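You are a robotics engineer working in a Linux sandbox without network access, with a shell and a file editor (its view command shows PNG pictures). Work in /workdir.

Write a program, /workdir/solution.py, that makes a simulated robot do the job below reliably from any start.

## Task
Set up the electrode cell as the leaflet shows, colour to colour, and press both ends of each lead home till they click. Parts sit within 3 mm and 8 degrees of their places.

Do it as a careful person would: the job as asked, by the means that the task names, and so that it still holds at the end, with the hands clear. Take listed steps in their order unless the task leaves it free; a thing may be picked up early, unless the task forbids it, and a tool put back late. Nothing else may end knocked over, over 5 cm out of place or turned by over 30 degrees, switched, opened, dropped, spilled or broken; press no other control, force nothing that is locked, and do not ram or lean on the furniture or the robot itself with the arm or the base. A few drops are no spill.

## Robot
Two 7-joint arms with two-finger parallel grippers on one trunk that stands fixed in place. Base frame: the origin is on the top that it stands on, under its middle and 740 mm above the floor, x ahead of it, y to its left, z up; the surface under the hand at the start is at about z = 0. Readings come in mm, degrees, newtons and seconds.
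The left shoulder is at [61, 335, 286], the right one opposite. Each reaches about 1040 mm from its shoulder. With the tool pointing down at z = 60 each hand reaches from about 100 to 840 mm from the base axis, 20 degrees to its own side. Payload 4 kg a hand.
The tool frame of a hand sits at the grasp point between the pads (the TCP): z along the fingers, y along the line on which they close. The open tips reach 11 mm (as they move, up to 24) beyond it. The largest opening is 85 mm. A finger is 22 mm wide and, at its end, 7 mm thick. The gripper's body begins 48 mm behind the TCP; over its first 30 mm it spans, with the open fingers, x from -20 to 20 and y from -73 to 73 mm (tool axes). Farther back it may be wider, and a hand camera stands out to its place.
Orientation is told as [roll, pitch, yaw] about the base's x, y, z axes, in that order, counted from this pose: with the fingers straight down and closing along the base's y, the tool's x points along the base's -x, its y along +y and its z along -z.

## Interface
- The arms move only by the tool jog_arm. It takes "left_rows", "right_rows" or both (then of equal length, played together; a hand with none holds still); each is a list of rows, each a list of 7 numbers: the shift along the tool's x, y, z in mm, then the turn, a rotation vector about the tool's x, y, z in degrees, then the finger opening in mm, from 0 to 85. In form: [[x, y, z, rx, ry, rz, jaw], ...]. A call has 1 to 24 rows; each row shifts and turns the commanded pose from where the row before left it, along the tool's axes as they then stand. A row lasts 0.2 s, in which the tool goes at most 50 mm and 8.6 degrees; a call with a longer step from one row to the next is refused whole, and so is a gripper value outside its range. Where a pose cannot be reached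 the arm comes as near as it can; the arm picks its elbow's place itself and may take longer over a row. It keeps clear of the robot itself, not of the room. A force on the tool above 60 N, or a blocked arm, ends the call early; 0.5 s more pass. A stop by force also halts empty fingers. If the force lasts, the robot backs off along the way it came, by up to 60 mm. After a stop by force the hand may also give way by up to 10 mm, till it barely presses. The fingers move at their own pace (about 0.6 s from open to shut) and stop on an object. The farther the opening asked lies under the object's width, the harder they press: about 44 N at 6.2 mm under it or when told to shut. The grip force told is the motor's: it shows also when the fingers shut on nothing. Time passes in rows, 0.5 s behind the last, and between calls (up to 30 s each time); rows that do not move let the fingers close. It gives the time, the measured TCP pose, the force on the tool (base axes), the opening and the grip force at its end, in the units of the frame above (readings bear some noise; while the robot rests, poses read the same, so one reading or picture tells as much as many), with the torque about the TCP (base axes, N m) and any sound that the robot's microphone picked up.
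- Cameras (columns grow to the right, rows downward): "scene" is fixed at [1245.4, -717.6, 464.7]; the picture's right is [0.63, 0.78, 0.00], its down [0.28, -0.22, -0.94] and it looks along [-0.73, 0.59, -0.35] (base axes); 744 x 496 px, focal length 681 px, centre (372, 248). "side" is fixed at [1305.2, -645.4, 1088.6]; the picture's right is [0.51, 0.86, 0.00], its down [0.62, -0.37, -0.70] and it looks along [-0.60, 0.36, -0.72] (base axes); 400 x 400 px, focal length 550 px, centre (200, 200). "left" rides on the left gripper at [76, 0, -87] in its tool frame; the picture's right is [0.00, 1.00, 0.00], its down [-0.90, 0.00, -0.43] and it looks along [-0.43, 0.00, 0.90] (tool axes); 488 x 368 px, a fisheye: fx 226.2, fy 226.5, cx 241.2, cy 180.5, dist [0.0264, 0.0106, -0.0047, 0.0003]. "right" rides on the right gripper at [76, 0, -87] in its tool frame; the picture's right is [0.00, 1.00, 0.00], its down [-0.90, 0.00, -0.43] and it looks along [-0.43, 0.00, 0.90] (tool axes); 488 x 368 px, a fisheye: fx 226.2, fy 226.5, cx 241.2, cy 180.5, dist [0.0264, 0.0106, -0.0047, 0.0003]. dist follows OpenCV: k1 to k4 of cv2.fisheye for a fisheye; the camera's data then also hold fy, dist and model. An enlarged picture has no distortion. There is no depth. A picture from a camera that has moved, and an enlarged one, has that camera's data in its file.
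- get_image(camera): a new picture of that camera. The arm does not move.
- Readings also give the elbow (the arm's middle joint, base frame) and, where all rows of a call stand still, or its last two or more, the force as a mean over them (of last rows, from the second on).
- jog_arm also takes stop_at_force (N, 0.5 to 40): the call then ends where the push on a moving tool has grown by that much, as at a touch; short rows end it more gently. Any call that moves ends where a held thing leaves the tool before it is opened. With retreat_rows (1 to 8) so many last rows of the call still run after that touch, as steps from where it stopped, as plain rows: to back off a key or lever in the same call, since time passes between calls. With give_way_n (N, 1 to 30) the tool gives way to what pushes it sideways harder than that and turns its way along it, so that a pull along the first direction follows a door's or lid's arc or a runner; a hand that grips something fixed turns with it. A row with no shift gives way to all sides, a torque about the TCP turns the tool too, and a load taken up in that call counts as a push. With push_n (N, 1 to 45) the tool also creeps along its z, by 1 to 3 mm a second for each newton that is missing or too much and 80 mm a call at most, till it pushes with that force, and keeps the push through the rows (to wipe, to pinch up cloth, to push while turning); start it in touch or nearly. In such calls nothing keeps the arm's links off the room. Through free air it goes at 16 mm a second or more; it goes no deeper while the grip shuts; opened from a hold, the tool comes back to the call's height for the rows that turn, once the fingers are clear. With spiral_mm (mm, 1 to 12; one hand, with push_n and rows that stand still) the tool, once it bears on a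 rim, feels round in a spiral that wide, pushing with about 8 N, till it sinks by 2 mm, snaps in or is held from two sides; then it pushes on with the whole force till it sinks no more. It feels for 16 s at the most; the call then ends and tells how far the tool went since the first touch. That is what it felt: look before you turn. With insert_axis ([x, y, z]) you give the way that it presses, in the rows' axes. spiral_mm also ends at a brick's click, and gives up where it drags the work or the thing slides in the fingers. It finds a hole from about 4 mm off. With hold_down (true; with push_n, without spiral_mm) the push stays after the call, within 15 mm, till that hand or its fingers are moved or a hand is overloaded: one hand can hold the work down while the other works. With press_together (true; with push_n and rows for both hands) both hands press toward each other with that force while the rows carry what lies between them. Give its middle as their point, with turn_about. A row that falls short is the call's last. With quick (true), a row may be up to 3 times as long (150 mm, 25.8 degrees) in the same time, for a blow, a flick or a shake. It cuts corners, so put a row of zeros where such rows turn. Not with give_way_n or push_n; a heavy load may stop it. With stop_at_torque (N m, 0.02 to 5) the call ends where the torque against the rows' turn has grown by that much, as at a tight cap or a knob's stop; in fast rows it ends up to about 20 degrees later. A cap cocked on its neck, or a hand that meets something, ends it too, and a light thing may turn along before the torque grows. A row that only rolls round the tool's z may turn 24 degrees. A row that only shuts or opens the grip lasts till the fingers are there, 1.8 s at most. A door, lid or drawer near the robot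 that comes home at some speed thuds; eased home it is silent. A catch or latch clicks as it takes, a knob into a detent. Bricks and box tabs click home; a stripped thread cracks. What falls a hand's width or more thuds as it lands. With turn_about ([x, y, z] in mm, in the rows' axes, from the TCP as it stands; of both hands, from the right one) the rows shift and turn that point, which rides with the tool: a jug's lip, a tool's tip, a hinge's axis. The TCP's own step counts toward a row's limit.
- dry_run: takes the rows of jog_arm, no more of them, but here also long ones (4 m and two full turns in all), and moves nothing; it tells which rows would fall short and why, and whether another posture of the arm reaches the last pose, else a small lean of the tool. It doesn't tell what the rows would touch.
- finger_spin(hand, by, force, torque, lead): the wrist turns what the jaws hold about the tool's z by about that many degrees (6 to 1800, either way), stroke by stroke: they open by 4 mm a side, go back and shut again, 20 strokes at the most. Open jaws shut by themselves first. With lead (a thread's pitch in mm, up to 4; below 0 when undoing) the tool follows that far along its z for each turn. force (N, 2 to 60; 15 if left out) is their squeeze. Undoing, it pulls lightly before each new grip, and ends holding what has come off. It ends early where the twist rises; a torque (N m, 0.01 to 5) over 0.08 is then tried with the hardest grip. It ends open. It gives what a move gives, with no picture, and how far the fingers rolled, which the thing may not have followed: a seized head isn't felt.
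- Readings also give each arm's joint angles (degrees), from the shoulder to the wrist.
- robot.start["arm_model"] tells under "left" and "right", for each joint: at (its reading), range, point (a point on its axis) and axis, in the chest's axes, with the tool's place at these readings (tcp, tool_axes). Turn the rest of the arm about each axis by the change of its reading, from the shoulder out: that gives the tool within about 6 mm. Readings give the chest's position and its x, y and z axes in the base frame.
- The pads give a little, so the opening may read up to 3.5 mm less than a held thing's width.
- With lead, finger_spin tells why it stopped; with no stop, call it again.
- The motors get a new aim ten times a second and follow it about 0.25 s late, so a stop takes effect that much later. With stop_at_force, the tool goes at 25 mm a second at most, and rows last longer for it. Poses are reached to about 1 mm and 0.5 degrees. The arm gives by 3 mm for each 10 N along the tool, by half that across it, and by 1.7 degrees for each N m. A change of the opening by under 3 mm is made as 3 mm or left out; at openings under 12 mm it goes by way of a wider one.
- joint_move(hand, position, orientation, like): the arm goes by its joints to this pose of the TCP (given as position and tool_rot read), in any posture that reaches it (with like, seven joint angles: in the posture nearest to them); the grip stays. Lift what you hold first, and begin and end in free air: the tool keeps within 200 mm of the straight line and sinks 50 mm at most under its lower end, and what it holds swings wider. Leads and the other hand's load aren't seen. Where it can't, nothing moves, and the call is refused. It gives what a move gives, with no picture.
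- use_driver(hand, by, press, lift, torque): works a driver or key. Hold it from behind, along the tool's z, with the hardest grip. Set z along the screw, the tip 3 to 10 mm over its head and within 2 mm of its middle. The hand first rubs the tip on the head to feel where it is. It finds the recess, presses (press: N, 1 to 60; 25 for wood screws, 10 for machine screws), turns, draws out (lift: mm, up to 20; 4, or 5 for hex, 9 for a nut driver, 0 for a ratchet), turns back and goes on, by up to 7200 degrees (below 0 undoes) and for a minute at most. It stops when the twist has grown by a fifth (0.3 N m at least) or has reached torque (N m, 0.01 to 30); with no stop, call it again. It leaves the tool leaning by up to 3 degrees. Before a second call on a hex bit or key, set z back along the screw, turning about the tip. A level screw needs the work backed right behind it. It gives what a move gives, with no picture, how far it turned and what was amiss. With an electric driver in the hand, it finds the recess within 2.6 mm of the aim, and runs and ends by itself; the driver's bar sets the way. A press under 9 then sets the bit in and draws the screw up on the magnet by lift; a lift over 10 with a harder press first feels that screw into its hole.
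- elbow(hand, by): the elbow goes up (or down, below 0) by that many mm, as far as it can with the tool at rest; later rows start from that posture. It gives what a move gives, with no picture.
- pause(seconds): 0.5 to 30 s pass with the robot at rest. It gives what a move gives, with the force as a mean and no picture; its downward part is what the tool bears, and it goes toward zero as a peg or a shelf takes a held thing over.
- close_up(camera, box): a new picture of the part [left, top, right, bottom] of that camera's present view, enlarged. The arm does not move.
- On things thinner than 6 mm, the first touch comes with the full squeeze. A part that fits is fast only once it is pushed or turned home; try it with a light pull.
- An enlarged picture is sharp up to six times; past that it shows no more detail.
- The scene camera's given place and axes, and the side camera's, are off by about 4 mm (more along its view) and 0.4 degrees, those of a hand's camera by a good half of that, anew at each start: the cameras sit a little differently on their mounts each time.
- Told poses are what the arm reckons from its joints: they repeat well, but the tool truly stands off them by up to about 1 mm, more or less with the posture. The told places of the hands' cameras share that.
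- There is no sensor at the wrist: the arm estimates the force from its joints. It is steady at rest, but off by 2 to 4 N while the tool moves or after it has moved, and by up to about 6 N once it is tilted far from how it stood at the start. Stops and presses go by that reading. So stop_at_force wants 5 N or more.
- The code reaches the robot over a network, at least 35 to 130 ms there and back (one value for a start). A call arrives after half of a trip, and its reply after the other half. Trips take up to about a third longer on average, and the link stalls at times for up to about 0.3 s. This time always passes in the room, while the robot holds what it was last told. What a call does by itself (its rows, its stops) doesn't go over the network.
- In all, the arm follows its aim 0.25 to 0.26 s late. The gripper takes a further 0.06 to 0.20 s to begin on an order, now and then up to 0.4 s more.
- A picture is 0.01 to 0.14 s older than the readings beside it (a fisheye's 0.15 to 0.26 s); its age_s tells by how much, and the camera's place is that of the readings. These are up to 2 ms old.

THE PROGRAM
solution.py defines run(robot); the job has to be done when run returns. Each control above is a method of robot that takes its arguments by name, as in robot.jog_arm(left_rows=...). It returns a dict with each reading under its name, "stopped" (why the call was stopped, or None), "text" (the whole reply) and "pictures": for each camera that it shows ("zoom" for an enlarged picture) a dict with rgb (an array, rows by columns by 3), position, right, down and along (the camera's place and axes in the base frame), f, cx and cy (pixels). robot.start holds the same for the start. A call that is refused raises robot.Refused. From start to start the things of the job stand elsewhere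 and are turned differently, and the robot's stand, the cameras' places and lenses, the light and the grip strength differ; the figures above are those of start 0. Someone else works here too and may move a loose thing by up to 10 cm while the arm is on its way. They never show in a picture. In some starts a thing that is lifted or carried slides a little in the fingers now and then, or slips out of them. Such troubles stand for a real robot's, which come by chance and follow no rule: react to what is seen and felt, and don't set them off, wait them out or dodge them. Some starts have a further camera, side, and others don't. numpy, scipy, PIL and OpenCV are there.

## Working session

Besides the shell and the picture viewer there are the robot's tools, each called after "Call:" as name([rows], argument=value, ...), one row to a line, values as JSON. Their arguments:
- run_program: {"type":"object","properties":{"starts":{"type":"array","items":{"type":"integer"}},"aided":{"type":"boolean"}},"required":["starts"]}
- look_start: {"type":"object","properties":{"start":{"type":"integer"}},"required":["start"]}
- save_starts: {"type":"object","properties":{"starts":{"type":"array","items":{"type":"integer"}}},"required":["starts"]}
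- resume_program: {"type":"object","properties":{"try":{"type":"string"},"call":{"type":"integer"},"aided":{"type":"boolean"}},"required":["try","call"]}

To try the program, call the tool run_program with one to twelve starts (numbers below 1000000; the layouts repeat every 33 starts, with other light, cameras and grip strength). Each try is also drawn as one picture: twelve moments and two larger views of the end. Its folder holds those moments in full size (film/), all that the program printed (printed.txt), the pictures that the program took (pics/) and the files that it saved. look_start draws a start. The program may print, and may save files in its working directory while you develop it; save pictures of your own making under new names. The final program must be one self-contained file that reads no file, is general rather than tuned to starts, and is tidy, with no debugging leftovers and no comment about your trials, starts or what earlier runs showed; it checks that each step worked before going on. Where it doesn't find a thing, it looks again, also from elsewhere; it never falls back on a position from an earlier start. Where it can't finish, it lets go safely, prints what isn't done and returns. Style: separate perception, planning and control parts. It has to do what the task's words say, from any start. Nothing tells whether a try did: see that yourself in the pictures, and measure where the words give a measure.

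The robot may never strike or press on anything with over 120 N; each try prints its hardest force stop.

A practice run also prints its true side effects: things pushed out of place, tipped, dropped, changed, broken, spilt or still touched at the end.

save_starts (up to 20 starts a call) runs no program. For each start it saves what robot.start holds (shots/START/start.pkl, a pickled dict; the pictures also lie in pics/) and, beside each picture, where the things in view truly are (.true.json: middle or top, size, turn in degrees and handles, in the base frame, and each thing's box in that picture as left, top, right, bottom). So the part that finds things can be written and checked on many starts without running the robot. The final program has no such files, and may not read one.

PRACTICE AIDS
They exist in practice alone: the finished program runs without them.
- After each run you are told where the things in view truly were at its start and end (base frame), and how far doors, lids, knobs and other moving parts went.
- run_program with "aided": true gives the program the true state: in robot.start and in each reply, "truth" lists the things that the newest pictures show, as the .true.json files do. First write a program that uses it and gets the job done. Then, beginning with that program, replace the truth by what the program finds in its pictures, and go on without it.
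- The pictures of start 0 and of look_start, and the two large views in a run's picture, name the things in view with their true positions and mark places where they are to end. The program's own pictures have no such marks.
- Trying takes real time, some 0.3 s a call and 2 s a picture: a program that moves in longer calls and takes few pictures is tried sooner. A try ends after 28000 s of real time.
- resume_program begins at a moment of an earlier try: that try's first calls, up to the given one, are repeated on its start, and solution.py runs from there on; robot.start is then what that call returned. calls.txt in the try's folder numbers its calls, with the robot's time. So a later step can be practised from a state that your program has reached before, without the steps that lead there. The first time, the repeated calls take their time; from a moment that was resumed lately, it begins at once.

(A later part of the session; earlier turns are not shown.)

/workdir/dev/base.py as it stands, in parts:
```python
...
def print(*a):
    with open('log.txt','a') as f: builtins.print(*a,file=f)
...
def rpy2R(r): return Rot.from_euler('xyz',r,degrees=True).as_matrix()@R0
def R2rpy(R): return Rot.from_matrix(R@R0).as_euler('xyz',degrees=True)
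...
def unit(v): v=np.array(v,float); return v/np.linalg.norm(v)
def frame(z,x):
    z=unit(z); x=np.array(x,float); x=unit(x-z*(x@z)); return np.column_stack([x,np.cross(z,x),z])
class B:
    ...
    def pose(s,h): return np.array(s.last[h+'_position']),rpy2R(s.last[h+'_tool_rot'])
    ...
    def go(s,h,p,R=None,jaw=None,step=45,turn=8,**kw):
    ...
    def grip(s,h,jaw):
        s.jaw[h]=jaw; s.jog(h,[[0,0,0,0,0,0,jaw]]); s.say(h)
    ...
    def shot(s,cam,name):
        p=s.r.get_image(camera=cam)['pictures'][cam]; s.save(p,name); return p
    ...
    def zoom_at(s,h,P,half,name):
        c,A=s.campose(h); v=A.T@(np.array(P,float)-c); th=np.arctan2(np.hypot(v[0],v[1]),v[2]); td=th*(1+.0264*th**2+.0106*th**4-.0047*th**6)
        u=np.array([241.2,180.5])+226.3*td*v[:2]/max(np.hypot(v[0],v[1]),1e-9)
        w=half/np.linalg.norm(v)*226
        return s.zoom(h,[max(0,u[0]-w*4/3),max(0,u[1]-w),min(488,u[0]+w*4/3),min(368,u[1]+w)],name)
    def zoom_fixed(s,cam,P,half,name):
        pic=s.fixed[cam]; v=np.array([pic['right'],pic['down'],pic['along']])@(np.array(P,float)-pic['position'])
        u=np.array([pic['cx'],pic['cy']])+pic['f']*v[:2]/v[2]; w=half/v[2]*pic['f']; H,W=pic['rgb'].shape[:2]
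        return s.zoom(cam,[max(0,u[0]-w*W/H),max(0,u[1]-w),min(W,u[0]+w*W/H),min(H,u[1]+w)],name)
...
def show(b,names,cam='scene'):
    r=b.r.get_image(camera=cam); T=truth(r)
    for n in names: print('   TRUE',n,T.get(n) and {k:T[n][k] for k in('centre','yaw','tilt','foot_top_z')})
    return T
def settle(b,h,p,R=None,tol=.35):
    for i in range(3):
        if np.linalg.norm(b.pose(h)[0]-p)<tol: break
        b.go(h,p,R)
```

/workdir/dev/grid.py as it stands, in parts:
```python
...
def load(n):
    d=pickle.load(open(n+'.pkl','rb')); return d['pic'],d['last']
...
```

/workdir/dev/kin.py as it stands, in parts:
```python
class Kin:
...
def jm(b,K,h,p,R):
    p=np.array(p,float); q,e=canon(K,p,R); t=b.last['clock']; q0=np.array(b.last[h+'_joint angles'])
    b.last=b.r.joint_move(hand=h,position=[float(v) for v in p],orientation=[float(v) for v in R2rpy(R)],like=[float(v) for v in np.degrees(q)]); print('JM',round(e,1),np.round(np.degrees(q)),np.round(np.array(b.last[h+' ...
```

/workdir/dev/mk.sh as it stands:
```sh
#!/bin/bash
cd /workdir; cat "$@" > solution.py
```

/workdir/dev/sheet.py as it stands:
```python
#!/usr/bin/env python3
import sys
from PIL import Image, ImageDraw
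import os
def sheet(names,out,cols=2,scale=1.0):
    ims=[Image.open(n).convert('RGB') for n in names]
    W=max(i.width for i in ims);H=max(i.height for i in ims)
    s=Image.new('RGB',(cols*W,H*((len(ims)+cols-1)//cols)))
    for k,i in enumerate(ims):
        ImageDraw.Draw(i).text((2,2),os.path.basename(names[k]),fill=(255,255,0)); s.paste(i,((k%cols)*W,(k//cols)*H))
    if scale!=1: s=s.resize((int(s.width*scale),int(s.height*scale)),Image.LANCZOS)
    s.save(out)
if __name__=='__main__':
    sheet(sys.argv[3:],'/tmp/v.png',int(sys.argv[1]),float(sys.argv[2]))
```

```bash
cd /workdir; cat > dev/e6.py <<'EOF'
def run(robot):
    b=B(robot); h='right'; b.fixed=robot.start['pictures']
    K=Kin(robot.start['arm_model'][h],np.array(robot.start['chest position']))
    R=rpy2R([0,0,-90]); C=np.array([455,-118,0.])
    jm(b,K,h,[430,-300,330],R)
    b.go('left',[400,330,380])
    b.go(h,[675,-281,150],R,jaw=72); b.go(h,[675,-281,60]); b.grip(h,52); b.go(h,[675,-281,170])
    b.go(h,C+[0,0,170],R); b.go(h,C+[0,0,110],R)
    b.go(h,C+[0,0,85],R,stop_at_force=6); b.grip(h,66); b.go(h,C+[0,0,170],R); show(b,['glass cell'])
    b.go(h,[312,-171,170],R,jaw=32); b.go(h,[312,-171,24.4+6],R); b.grip(h,16); b.go(h,[312,-171,170],R)
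    b.go(h,C+[0,0,170],R); b.go(h,C+[0,0,125],R); settle(b,h,C+[0,0,125],R)
    b.go(h,C+[0,0,83],R,stop_at_force=5); show(b,['glass cell','stirring magnet'])
    b.grip(h,20); b.grip(h,12); b.go(h,C+[0,0,170],R); T=show(b,['glass cell','stirring magnet'])
    b.go(h,C+[0,-76,130],R); b.zoom_at(h,C+[0,0,60],45,'mag_in')
    # straddle drag
    for sgn,dist in [(-1,-6),(-1,6)]:
        G=np.array(T['glass cell']['centre'])*[1,1,0]; M=np.array(T['stirring magnet']['centre'])*[1,1,0]
        u=np.array([sgn,0,0.])   # towards near wall
        tip=M+u*6; w=24
        p=tip+u*(3.5+w/2)
        b.go(h,p+[0,0,135],R,jaw=w); b.go(h,p+[0,0,85],R,stop_at_force=6); b.go(h,p+[0,0,68],R,stop_at_force=5); b.zoom_fixed('scene',C+[0,0,70],60,f'drag{dist}')
        z=b.pose(h)[0][2]; b.go(h,p-u*dist+[0,0,z],R,step=3); b.go(h,p-u*dist+[0,0,135],R); T=show(b,['glass cell','stirring magnet'])
    f=np.array([np.cos(np.radians(224)),np.sin(np.radians(224)),0]); L=np.array([380,-289,0])-12*f
    Rg=rpy2R([0,0,44-180+0]); Rp=rpy2R([0,0,44-180-134])
    b.go(h,L+[0,0,170],Rg,jaw=76); b.go(h,L+[0,0,19+8],Rg); b.grip(h,55); b.go(h,L+[0,0,170],Rg); b.zoom_at(h,L+[0,0,165],45,'lid_held')
    b.go(h,C+[0,0,170],Rp); b.go(h,C+[0,0,140],Rp); b.shot(h,'lid2')
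    b.go(h,C+[0,0,100],Rp,stop_at_force=6); b.zoom_fixed('scene',C+[0,0,90],60,'lid1'); b.grip(h,72); b.go(h,C+[0,0,220],Rp); show(b,['glass cell','cell lid'])
    b.go(h,C+[0,0,220],rpy2R([0,0,180]));b.go(h,C+[0,0,220],R)
    for n,E,H in [('yellow gas tube',[236,-55,0],[-13.4,13.4,0]),('blue electrode',[304,-97,0],[13.4,13.4,0]),('red electrode',[202,-34,0],[13.4,-13.4,0]),('green electrode',[270,-76,0],[-13.4,-13.4,0])]:
        E=np.array(E,float); H=C+H
        Rg=rpy2R([0,0,-32]); Rp=rpy2R([0,0,-45 if (H-C)[0]*(H-C)[1]<0 else -135])
        b.go(h,E+[0,0,220],Rg,jaw=26); b.go(h,E+[0,0,24.4+66],Rg); b.grip(h,6); b.go(h,E+[0,0,220],Rg); b.zoom_at(h,E+[0,0,180],30,n[:3]+'_held')
        b.go(h,H+[0,0,220],Rp); b.go(h,H+[0,0,197],Rp); settle(b,h,H+[0,0,197],Rp); b.zoom_at(h,H+[0,0,120],30,n[:3]+'_over');b.zoom_fixed('scene',C+[0,0,140],60,n[:3]+'_side')
        b.go(h,H+[0,0,135],Rp,stop_at_force=6);  b.zoom_fixed('scene',C+[0,0,110],60,n[:3]+'_in'); b.grip(h,18); b.go(h,H+[0,0,220],Rp); show(b,[n])
    b.zoom_fixed('scene',C+[0,0,90],70,'end')
EOF
dev/mk.sh dev/base.py dev/kin.py dev/e6.py
```

```text
(no output)
```

Call:
run_program(starts=[0], aided=true)

```text
start 0: the program ran to its end; ended at 156 s after 123 calls; force stops 0; side effects: none; picture: runs/009_start0/film.png
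truly, at the start (base frame, mm): glass cell middle [675.0, -281.0, 30.0], turned 177.0 degrees; stirring magnet middle [312.0, -171.0, 6.0], turned -155.0 degrees; cell lid middle [380.0, -289.0, 11.0], turned 134.0 degrees; green electrode middle [270.0, -76.0, 51.0], turned -32.0 degrees; red electrode middle [202.0, -34.0, 51.0], turned -32.0 degrees; blue electrode middle [304.0, -97.0, 51.0], turned -32.0 degrees; yellow gas tube middle [236.0, -55.0, 52.0], turned -32.0 degrees; green connector middle [736.0, -252.0, 9.0], turned 146.0 degrees; green plug middle [756.0, -300.0, 6.0], turned -123.0 degrees; red connector middle [509.0, -264.0, 8.0], turned 164.0 degrees; red plug middle [690.0, -210.0, 6.0], turned -94.0 degrees; blue connector middle [919.0, -57.0, 8.0], turned -164.0 degrees; blue plug middle [847.0, -91.0, 6.0], turned 88.0 degrees; leaflet middle [422.0, 162.0, 133.0], turned 5.0 degrees; potentiostat middle [530.0, -118.0, 56.0], turned 0.0 degrees; electrode holder middle [253.0, -65.0, 27.0], turned -32.0 degrees
truly, at the end (base frame, mm): glass cell middle [455.0, -118.0, 65.0], turned 178.0 degrees; stirring magnet middle [455.0, -118.0, 45.0], turned -153.0 degrees; cell lid middle [455.0, -106.0, 98.0], turned -1.0 degrees; green electrode middle [441.0, -132.0, 106.0], turned -110.0 degrees; red electrode middle [468.0, -132.0, 106.0], turned -45.0 degrees; blue electrode middle [468.0, -105.0, 106.0], turned -136.0 degrees; yellow gas tube middle [442.0, -105.0, 107.0], turned -46.0 degrees; green connector middle [733.0, -251.0, 8.0], turned 145.0 degrees; green plug middle [756.0, -300.0, 6.0], turned -123.0 degrees; red connector middle [509.0, -264.0, 8.0], turned 164.0 degrees; red plug middle [690.0, -210.0, 6.0], turned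 -94.0 degrees; blue connector middle [919.0, -57.0, 8.0], turned -164.0 degrees; blue plug middle [847.0, -91.0, 6.0], turned 88.0 degrees; potentiostat middle [530.0, -118.0, 56.0], turned 0.0 degrees; electrode holder middle [253.0, -66.0, 27.0], turned -31.0 degrees; red lead middle [636.0, -234.0, 2.0]
```

```bash
cd /workdir; cd runs/009_start0; grep -E "TRUE|stopped|reach" log.txt | cut -c1-170;  ../../dev/sheet.py 3 .7 mag_in.png drag6.png lid_held.png lid1.png yel_held.png yel_over.png yel_side.png blu_side.png red_side.png gre_side.png gre_over.png end.png
```

```text
20.5 right [455.4, -118.2, 95.1] [0.0, 0.1, -90.0] F [1.3, 0.1, -0.5] T [0.0, 0.13, 0.06] o 56.1 21.1 stopped in row 1 (right hand): the force on the tool changed by as m
   TRUE glass cell {'centre': [455.0, -119.0, 65.0], 'yaw': 177.0, 'tilt': 0, 'foot_top_z': [35.0, 95.0]}
   TRUE glass cell {'centre': [455.0, -119.0, 65.0], 'yaw': 177.0, 'tilt': 0, 'foot_top_z': [35.0, 95.0]}
   TRUE stirring magnet {'centre': [455.0, -119.0, 58.0], 'yaw': -155.0, 'tilt': 0, 'foot_top_z': [53.0, 64.0]}
   TRUE glass cell {'centre': [455.0, -118.0, 65.0], 'yaw': 177.0, 'tilt': 0, 'foot_top_z': [35.0, 95.0]}
   TRUE stirring magnet {'centre': [455.0, -119.0, 45.0], 'yaw': -154.0, 'tilt': 0, 'foot_top_z': [39.0, 50.0]}
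47.0 right [434.0, -118.5, 78.6] [0.1, 0.5, -90.0] F [0.6, -1.6, -0.9] T [0.16, 0.28, 0.02] o 24.5 0.1 stopped in row 1 (right hand): the force on the tool changed by as 
   TRUE glass cell {'centre': [455.0, -118.0, 65.0], 'yaw': 177.0, 'tilt': 0, 'foot_top_z': [35.0, 95.0]}
   TRUE stirring magnet {'centre': [455.0, -119.0, 45.0], 'yaw': -154.0, 'tilt': 0, 'foot_top_z': [39.0, 50.0]}
55.0 right [434.7, -119.1, 73.9] [-0.2, 0.2, -90.0] F [0.3, -0.7, -1.7] T [0.12, 0.08, -0.01] o 24.5 0.0 stopped in row 1 (right hand): the force on the tool changed by a
   TRUE glass cell {'centre': [456.0, -118.0, 65.0], 'yaw': 177.0, 'tilt': 0, 'foot_top_z': [35.0, 95.0]}
   TRUE stirring magnet {'centre': [456.0, -118.0, 45.0], 'yaw': -154.0, 'tilt': 0, 'foot_top_z': [39.0, 50.0]}
71.4 right [455.1, -118.2, 113.1] [0.2, -0.2, 89.7] F [1.8, 0.2, 0.6] T [-0.18, 0.43, 0.12] o 60.1 24.9 stopped in row 1 (right hand): the force on the tool changed by as
   TRUE glass cell {'centre': [455.0, -118.0, 65.0], 'yaw': 177.0, 'tilt': 0, 'foot_top_z': [35.0, 95.0]}
   TRUE cell lid {'centre': [455.0, -106.0, 98.0], 'yaw': -1.0, 'tilt': 0, 'foot_top_z': [87.0, 109.0]}
98.0 right [441.4, -104.3, 145.9] [0.2, -0.1, -44.9] F [1.6, -1.8, -0.4] T [0.17, 0.23, -0.02] o 12.1 26.6 stopped in row 2 (right hand): the force on the tool changed by
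   TRUE yellow gas tube {'centre': [442.0, -104.0, 107.0], 'yaw': -45.0, 'tilt': 0, 'foot_top_z': [65.0, 149.0]}
117.0 right [469.0, -104.0, 145.6] [-0.2, 0.1, -134.8] F [1.8, 0.7, -0.9] T [0.0, 0.27, 0.0] o 12.1 26.0 stopped in row 2 (right hand): the force on the tool changed by a
   TRUE blue electrode {'centre': [468.0, -104.0, 106.0], 'yaw': -134.0, 'tilt': 0, 'foot_top_z': [65.0, 147.0]}
135.1 right [468.9, -132.1, 144.6] [-0.1, -0.4, -45.0] F [0.2, 0.3, -0.5] T [-0.04, 0.1, -0.12] o 12.1 25.6 stopped in row 2 (right hand): the force on the tool changed b
   TRUE red electrode {'centre': [469.0, -132.0, 106.0], 'yaw': -44.0, 'tilt': 0, 'foot_top_z': [65.0, 147.0]}
153.3 right [441.4, -131.8, 145.0] [0.0, 0.3, -135.2] F [1.1, 0.1, -1.4] T [-0.03, 0.28, 0.13] o 12.1 26.2 stopped in row 2 (right hand): the force on the tool changed by
   TRUE green electrode {'centre': [441.0, -132.0, 106.0], 'yaw': -110.0, 'tilt': 0, 'foot_top_z': [65.0, 147.0]}
```

View /tmp/v.png

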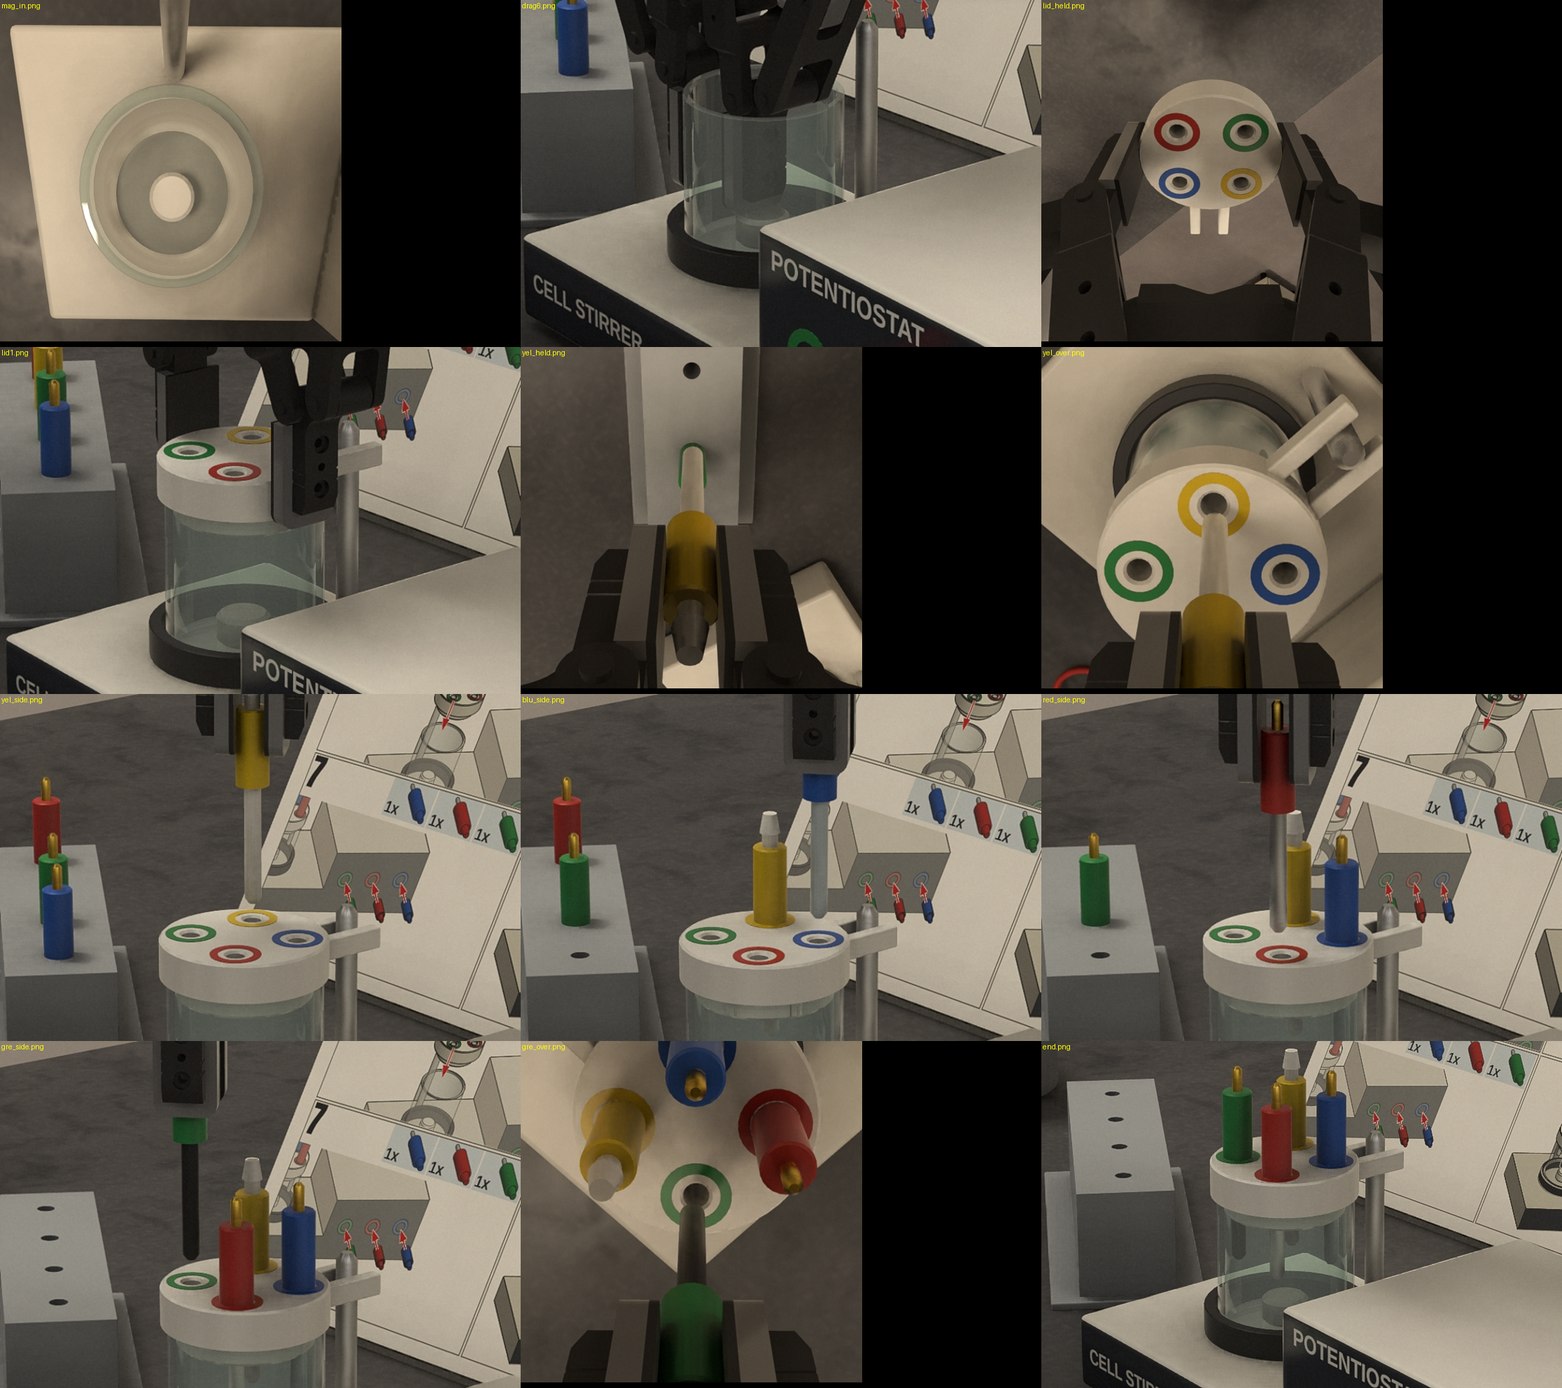

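```bash
cd /workdir; cat > dev/e7.py <<'EOF'
def run(robot):
    b=B(robot); h='right'; 
    b.last=robot.pause(seconds=.5)
    b.fixed={'scene':robot.get_image(camera='scene')['pictures']['scene']}
    m=pickle.load(open('/workdir/shots/0/start.pkl','rb'))
    K=Kin(m['arm_model'][h],np.array(m['chest position']))
    C=np.array([455,-118,0.])
    a=unit([.276,.961,0]); up=np.array([0,0,1.]); c=np.array([511.6,-264.8,7.5])
    tau=np.radians(25)
    z=-a*np.sin(tau)-up*np.cos(tau); Rg=frame(z,a)
    tipc=c-a*7+up*(-7.5+1+9*np.sin(tau)); pg=tipc-z*24.4
    b.go(h,[500,-260,220],rpy2R([0,0,-90]),jaw=26)
    b.go(h,pg+[0,0,100],Rg); b.go(h,pg+[0,0,40],Rg); b.zoom_at(h,c,25,'pre'); b.go(h,pg,Rg,stop_at_force=6); b.zoom_at(h,c,25,'at'); b.grip(h,5); b.zoom_at(h,c,25,'grip')
    b.go(h,pg+[0,0,200],Rg); b.zoom_at(h,c+[0,0,200],25,'held'); b.shot('scene','s1')
    # connector frame in tool
    Rc=frame(a,up); Rct=Rg.T@Rc; pct=Rg.T@(c-a*10.5-pg)
    pin=C+[13.4,-13.4,147]
    Rc2=frame(up,[0.3,-1,0]); Rp=Rc2@Rct.T; pp=pin-Rp@pct
    print(R2rpy(Rg),R2rpy(Rp))
    jm(b,K,h,pp+[0,-60,60],Rp); b.shot('scene','s2')
    b.go(h,pp+[0,0,30],Rp);b.go(h,pp+[0,0,4],Rp); settle(b,h,pp+[0,0,4],Rp); b.zoom_at(h,pin,30,'over'); b.zoom_fixed('scene',pin,40,'over2')
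    show(b,['red connector','red electrode'])
    b.go(h,pp+[0,0,-16],Rp,stop_at_force=6); show(b,['red connector','red electrode']); b.zoom_fixed('scene',pin,40,'in1')
    b.go(h,pp+[0,0,-22],Rp,stop_at_force=25); show(b,['red connector','red electrode']); b.zoom_fixed('scene',pin,40,'in2')
    b.go(h,b.pose(h)[0]+[0,0,1],Rp)
    b.grip(h,21); b.go(h,b.pose(h)[0]-Rp[:,2]*50,Rp); show(b,['red connector','red electrode','red plug','glass cell','cell lid']);b.zoom_fixed('scene',pin,60,'in3'); b.shot('scene','s3')
EOF
dev/mk.sh dev/base.py dev/kin.py dev/e7.py; tail -2 runs/009_start0/calls.txt
```

```text
122 156.0 s get_image
123 156.1 s close_up
```

Call:
resume_program(try="009_start0", call=121, aided=true)

```text
start 0: the program ran to its end; ended at 184 s after 32 calls; force stops 0; side effects: none; picture: runs/010_start0/film.png
truly, at the start (base frame, mm): glass cell middle [675.0, -281.0, 30.0], turned 177.0 degrees; stirring magnet middle [312.0, -171.0, 6.0], turned -155.0 degrees; cell lid middle [380.0, -289.0, 11.0], turned 134.0 degrees; green electrode middle [270.0, -76.0, 51.0], turned -32.0 degrees; red electrode middle [202.0, -34.0, 51.0], turned -32.0 degrees; blue electrode middle [304.0, -97.0, 51.0], turned -32.0 degrees; yellow gas tube middle [236.0, -55.0, 52.0], turned -32.0 degrees; green connector middle [736.0, -252.0, 9.0], turned 146.0 degrees; green plug middle [756.0, -300.0, 6.0], turned -123.0 degrees; red connector middle [509.0, -264.0, 8.0], turned 164.0 degrees; red plug middle [690.0, -210.0, 6.0], turned -94.0 degrees; blue connector middle [919.0, -57.0, 8.0], turned -164.0 degrees; blue plug middle [847.0, -91.0, 6.0], turned 88.0 degrees; leaflet middle [422.0, 162.0, 133.0], turned 5.0 degrees; potentiostat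 middle [530.0, -118.0, 56.0], turned 0.0 degrees; electrode holder middle [253.0, -65.0, 27.0], turned -32.0 degrees
truly, at the end (base frame, mm): glass cell middle [455.0, -117.0, 65.0], turned 178.0 degrees; stirring magnet middle [455.0, -117.0, 45.0], turned -153.0 degrees; cell lid middle [455.0, -105.0, 98.0], turned -1.0 degrees; green electrode middle [441.0, -130.0, 106.0], turned -110.0 degrees; red electrode middle [468.0, -131.0, 106.0], turned -45.0 degrees; blue electrode middle [468.0, -104.0, 106.0], turned -136.0 degrees; yellow gas tube middle [442.0, -104.0, 107.0], turned -46.0 degrees; green connector middle [733.0, -251.0, 8.0], turned 145.0 degrees; green plug middle [756.0, -300.0, 6.0], turned -123.0 degrees; red connector middle [509.0, -264.0, 8.0], turned 164.0 degrees; red plug middle [690.0, -210.0, 6.0], turned -94.0 degrees; blue connector middle [919.0, -57.0, 8.0], turned -164.0 degrees; blue plug middle [847.0, -91.0, 6.0], turned 88.0 degrees; potentiostat middle [530.0, -118.0, 56.0], turned 0.0 degrees; red lead middle [636.0, -234.0, 2.0]; electrode holder middle [253.0, -66.0, 27.0], turned -31.0 degrees
```

```bash
cd /workdir; cd runs/010_start0; cat log.txt | cut -c1-170;  ../../dev/sheet.py 3 .7 pre.png at.png grip.png held.png over.png over2.png
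```

```text
159.0 right [499.9, -261.2, 220.7] [0.0, -0.2, -89.9] F [2.6, -2.6, -0.9] T [0.16, 0.45, -0.18] o 25.7 0.0 None []
160.5 right [512.1, -261.0, 127.4] [0.2, -25.1, -106.1] F [0.4, -1.8, -2.0] T [0.17, 0.17, -0.01] o 25.7 0.1 None []
161.7 right [512.3, -261.0, 66.7] [-0.2, -25.1, -106.0] F [1.2, 0.1, -3.9] T [-0.32, 0.26, -0.1] o 25.7 0.1 None []
163.9 right [513.0, -262.4, 45.8] [-0.2, -25.0, -106.0] F [2.7, -2.2, -1.4] T [0.14, 0.5, -0.15] o 25.7 0.1 stopped in row 1 (right hand): the force on the tool changed b
165.3 right [513.1, -262.3, 45.9] [-0.2, -25.0, -106.0] F [2.6, -2.2, -1.4] T [0.14, 0.48, -0.14] o 5.3 0.1 None []
167.4 right [511.8, -261.0, 227.3] [-0.2, -24.9, -106.0] F [-1.0, 0.6, -2.5] T [-0.14, 0.12, 0.08] o 5.3 0.0 None []
[   0.          -25.         -106.02410966] [ 1.27222187e-14  6.50000000e+01 -7.33007558e+01]
JM 0.0 [-17.  46.  -0.  91. -49.  92. 145.] [-43.  11.  -7.  12. -65.   8.  95.] 6.3
173.7 right [474.0, -210.1, 220.8] [0.0, 64.8, -73.4] F [-1.3, -0.5, -0.2] T [-0.02, -0.11, -0.44] o 5.3 0.1 None []
175.1 right [473.7, -149.6, 190.4] [-0.7, 65.2, -73.6] F [0.0, -2.3, 1.7] T [-0.34, -0.15, -0.16] o 5.3 0.0 None []
175.9 right [474.1, -150.2, 165.0] [0.9, 65.1, -72.7] F [1.6, 1.6, -0.5] T [-0.02, 0.16, 0.12] o 5.3 0.0 None []
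   TRUE red connector {'centre': [509.0, -264.0, 8.0], 'yaw': 164.0, 'tilt': 90, 'foot_top_z': [0.0, 16.0]}
   TRUE red electrode {'centre': [468.0, -132.0, 106.0], 'yaw': -45.0, 'tilt': 0, 'foot_top_z': [65.0, 147.0]}
178.2 right [474.1, -150.5, 157.0] [0.7, 65.2, -72.9] F [-1.6, -1.8, 2.1] T [0.13, 0.03, -0.3] o 5.3 0.4 stopped in row 1 (right hand): the force on the tool changed by a
   TRUE red connector {'centre': [509.0, -264.0, 8.0], 'yaw': 164.0, 'tilt': 90, 'foot_top_z': [0.0, 16.0]}
   TRUE red electrode {'centre': [468.0, -132.0, 106.0], 'yaw': -44.0, 'tilt': 0, 'foot_top_z': [65.0, 147.0]}
180.2 right [475.0, -150.1, 156.7] [0.6, 65.4, -72.8] F [0.5, 1.8, 3.9] T [-0.39, 0.03, -0.03] o 5.3 0.3 stopped in row 1 (right hand): the force on the tool changed by a
   TRUE red connector {'centre': [509.0, -264.0, 8.0], 'yaw': 164.0, 'tilt': 90, 'foot_top_z': [0.0, 16.0]}
   TRUE red electrode {'centre': [468.0, -131.0, 106.0], 'yaw': -44.0, 'tilt': 1, 'foot_top_z': [65.0, 147.0]}
181.6 right [474.6, -150.0, 157.1] [-0.5, 64.6, -73.9] F [1.5, 1.5, 1.3] T [-0.11, 0.01, -0.06] o 5.3 1.4 None []
182.7 right [474.5, -149.9, 157.0] [-0.5, 64.6, -73.9] F [0.8, 1.4, -0.5] T [-0.09, 0.04, -0.09] o 20.8 0.1 None []
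183.7 right [487.4, -194.4, 178.0] [0.5, 64.8, -73.0] F [1.8, 1.8, -0.6] T [-0.01, 0.08, 0.21] o 20.8 0.0 None []
   TRUE red connector {'centre': [509.0, -264.0, 8.0], 'yaw': 164.0, 'tilt': 90, 'foot_top_z': [0.0, 16.0]}
   TRUE red electrode {'centre': [468.0, -131.0, 106.0], 'yaw': -45.0, 'tilt': 0, 'foot_top_z': [65.0, 147.0]}
   TRUE red plug {'centre': [690.0, -210.0, 6.0], 'yaw': -94.0, 'tilt': 90, 'foot_top_z': [0.0, 12.0]}
   TRUE glass cell {'centre': [455.0, -117.0, 65.0], 'yaw': 178.0, 'tilt': 0, 'foot_top_z': [35.0, 95.0]}
   TRUE cell lid {'centre': [455.0, -105.0, 98.0], 'yaw': -1.0, 'tilt': 0, 'foot_top_z': [87.0, 109.0]}
```

View /tmp/v.png

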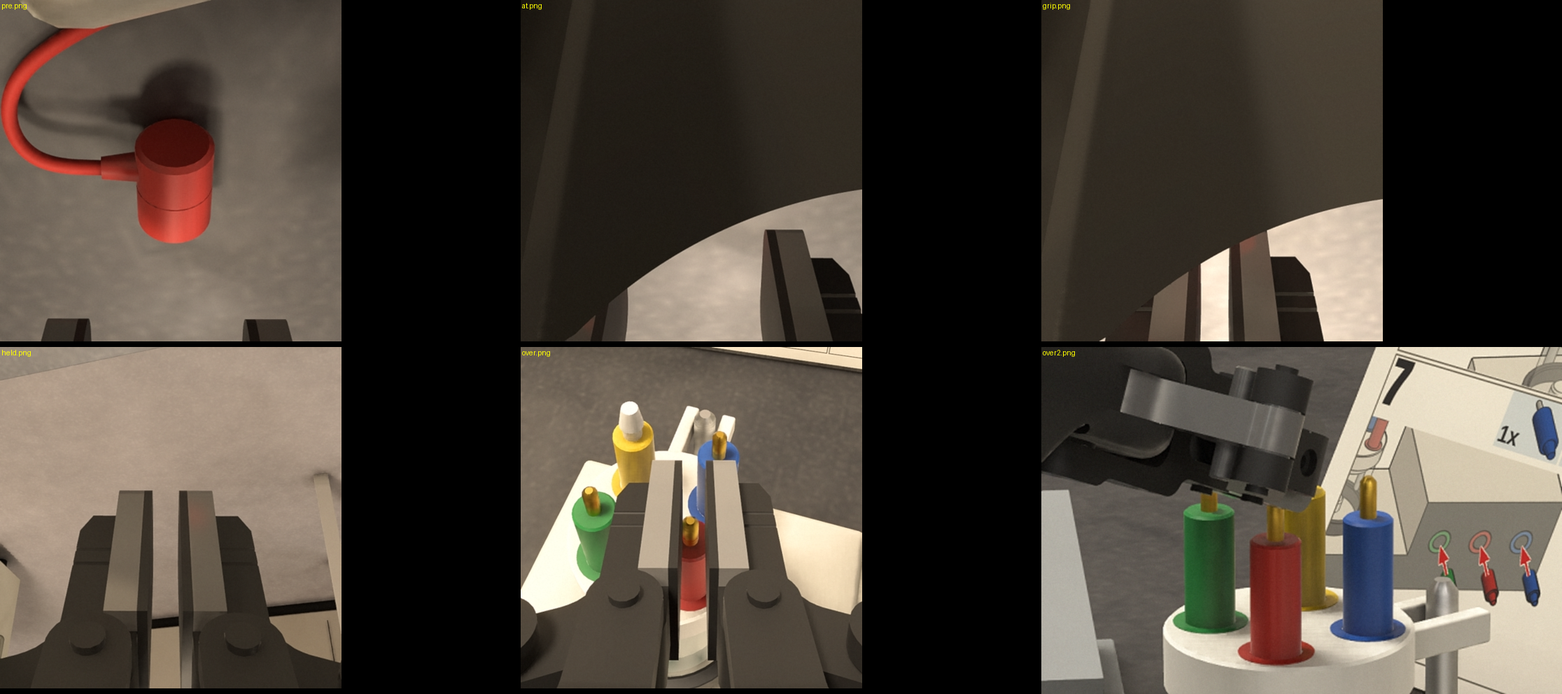

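```bash
cd /workdir; ls; ls dev runs; cat dev/base.py; cat dev/kin.py; cat dev/mk.sh
```

```text
dev
pics
runs
shots
solution.py
start0
dev:
base.py
e1.py
e2.py
e3.py
e4.py
e5.py
e6.py
e7.py
grid.py
kin.py
mk.sh
sheet.py
tab.py

runs:
002_start0
003_start0
004_start0
005_start0
006_start0
007_start0
007_start33
008_start0
008_start33
009_start0
010_start0
import numpy as np, pickle, time
from PIL import Image
from scipy.spatial.transform import Rotation as Rot
import builtins
def print(*a):
    with open('log.txt','a') as f: builtins.print(*a,file=f)
R0=np.diag([-1.,1,-1])
def rpy2R(r): return Rot.from_euler('xyz',r,degrees=True).as_matrix()@R0
def R2rpy(R): return Rot.from_matrix(R@R0).as_euler('xyz',degrees=True)
def rv(v): return Rot.from_rotvec(np.radians(v)).as_matrix()
def unit(v): v=np.array(v,float); return v/np.linalg.norm(v)
def frame(z,x):
    z=unit(z); x=np.array(x,float); x=unit(x-z*(x@z)); return np.column_stack([x,np.cross(z,x),z])
class B:
    def __init__(s,robot):
        s.r=robot; s.last=robot.start; s.jaw={h:robot.start[h+'_opening'] for h in('left','right')}; s.n=0
        s.jaw={h:min(85,v) for h,v in s.jaw.items()}
    def pose(s,h): return np.array(s.last[h+'_position']),rpy2R(s.last[h+'_tool_rot'])
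    def rows(s,p0,Ra,p,R,jaw,step=45,turn=8):
        d=Rot.from_matrix(Ra.T@R).as_rotvec(degrees=True); 
        n=int(max(1,np.ceil(np.linalg.norm(p-p0)/step),np.ceil(np.linalg.norm(d)/turn)))
        out=[];Rc=Ra
        for i in range(n):
            out.append([*(Rc.T@(p-p0)/n),*(d/n),jaw]); Rc=Rc@rv(d/n)
        return [[float(v) for v in r] for r in out]
    def jog(s,h,rows,**kw):
        s.last=s.r.jog_arm(**{h+'_rows':rows},**kw); return s.last
    def go(s,h,p,R=None,jaw=None,step=45,turn=8,**kw):
        p0,Ra=s.pose(h)
        if R is None:R=Ra
        if jaw is not None:s.jaw[h]=jaw
        rows=s.rows(p0,Ra,np.array(p,float),R,s.jaw[h],step,turn)
        for i in range(0,len(rows),24):
            r=s.jog(h,rows[i:i+24],**kw)
            if r['stopped']: break
        s.say(h); return r
    def grip(s,h,jaw):
        s.jaw[h]=jaw; s.jog(h,[[0,0,0,0,0,0,jaw]]); s.say(h)
    def say(s,h):
        l=s.last; print(l['clock'],h,l[h+'_position'],l[h+'_tool_rot'],'F',l[h+'_force'],'T',l[h+'_torque'],'o',l[h+'_opening'],l[h+'_grasp_force'],l['stopped'],[x for x in l['text'].split('\n') if not x.startswith(('left_','right_','chest','clock','right joints','left joints'))])
    def save(s,pic,name):
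        Image.fromarray(pic['rgb']).save(name+'.png')
        pickle.dump(dict(pic=dict(pic),last={k:v for k,v in s.last.items() if k!='pictures'}),open(name+'.pkl','wb'))
    def shot(s,cam,name):
        p=s.r.get_image(camera=cam)['pictures'][cam]; s.save(p,name); return p
    def zoom(s,cam,box,name):
        p=s.r.close_up(camera=cam,box=[int(round(b)) for b in box])['pictures']['zoom']; s.save(p,name); return p
    def campose(s,h):
        p,R=s.pose(h); return p+R@[76,0,-87], R@np.array([[0,1,0],[-.902,0,-.431],[-.431,0,.902]]).T
    def zoom_at(s,h,P,half,name):
        c,A=s.campose(h); v=A.T@(np.array(P,float)-c); th=np.arctan2(np.hypot(v[0],v[1]),v[2]); td=th*(1+.0264*th**2+.0106*th**4-.0047*th**6)
        u=np.array([241.2,180.5])+226.3*td*v[:2]/max(np.hypot(v[0],v[1]),1e-9)
        w=half/np.linalg.norm(v)*226
        return s.zoom(h,[max(0,u[0]-w*4/3),max(0,u[1]-w),min(488,u[0]+w*4/3),min(368,u[1]+w)],name)
    def zoom_fixed(s,cam,P,half,name):
        pic=s.fixed[cam]; v=np.array([pic['right'],pic['down'],pic['along']])@(np.array(P,float)-pic['position'])
        u=np.array([pic['cx'],pic['cy']])+pic['f']*v[:2]/v[2]; w=half/v[2]*pic['f']; H,W=pic['rgb'].shape[:2]
        return s.zoom(cam,[max(0,u[0]-w*W/H),max(0,u[1]-w),min(W,u[0]+w*W/H),min(H,u[1]+w)],name)
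def truth(d):
    return {t['name']:t for t in d.get('truth',[])}
def tipext(w): return 11+np.sqrt(57.5**2-(37-(85.4-w)/2)**2)-44
def show(b,names,cam='scene'):
    r=b.r.get_image(camera=cam); T=truth(r)
    for n in names: print('   TRUE',n,T.get(n) and {k:T[n][k] for k in('centre','yaw','tilt','foot_top_z')})
    return T
def settle(b,h,p,R=None,tol=.35):
    for i in range(3):
        if np.linalg.norm(b.pose(h)[0]-p)<tol: break
        b.go(h,p,R)
class Kin:
    def __init__(s,m,chest):
        s.at=np.radians(m['at']); s.pt=np.array(m['point'])+chest; s.ax=np.array([unit(a) for a in m['axis']]); s.lim=np.radians(m['range'])
        s.tcp=np.array(m['tcp'])+chest; s.R=np.array(m['tool_axes']).T
    def fk(s,q):
        R=np.eye(3);t=np.zeros(3);P=[];A=[]
        for i in range(7):
            P.append(R@s.pt[i]+t);A.append(R@s.ax[i])
            Ri=Rot.from_rotvec(s.ax[i]*(q[i]-s.at[i])).as_matrix()
            t=t+R@(s.pt[i]-Ri@s.pt[i]);R=R@Ri
        return R@s.tcp+t,R@s.R,np.array(P),np.array(A)
    def ik(s,p,R,q,it=60,pull=None):
        q=np.array(q,float)
        for k in range(it):
            c,Rc,P,A=s.fk(q); e=np.r_[(p-c)/300,Rot.from_matrix(R@Rc.T).as_rotvec()]
            J=np.vstack([np.cross(A,c-P).T/300,A.T]); Ji=J.T@np.linalg.inv(J@J.T+1e-4*np.eye(6))
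            d=Ji@e
            if pull is not None: d+=(np.eye(7)-Ji@J)@(np.array([0,0,-q[2],0,0,0,0])*pull)
            d*=min(1,.3/max(1e-9,abs(d).max())); q=np.clip(q+d,s.lim[:,0],s.lim[:,1])
        return q,np.linalg.norm(e)*300
def canon(K,p,R):
    sh=K.pt[1]; w=p-R[:,2]*310-sh; az=np.arctan2(w[1],w[0])*K.ax[0][2]
    best=None
    for j7 in (-120,0,120):
      for j6 in (70,-40):
        q,e=K.ik(p,R,np.r_[az,np.radians([30,0,90,0,j6,j7])],it=30,pull=.5)
        c=e*10+abs(q[2])+abs(q[4])
        if best is None or c<best[0]: best=(c,q,e)
    return best[1],best[2]
def jm(b,K,h,p,R):
    p=np.array(p,float); q,e=canon(K,p,R); t=b.last['clock']; q0=np.array(b.last[h+'_joint angles'])
    b.last=b.r.joint_move(hand=h,position=[float(v) for v in p],orientation=[float(v) for v in R2rpy(R)],like=[float(v) for v in np.degrees(q)]); print('JM',round(e,1),np.round(np.degrees(q)),np.round(np.array(b.last[h+'_joint angles'])-q0),round(b.last['clock']-t,1)); b.say(h)
#!/bin/bash
cd /workdir; cat "$@" > solution.py
```

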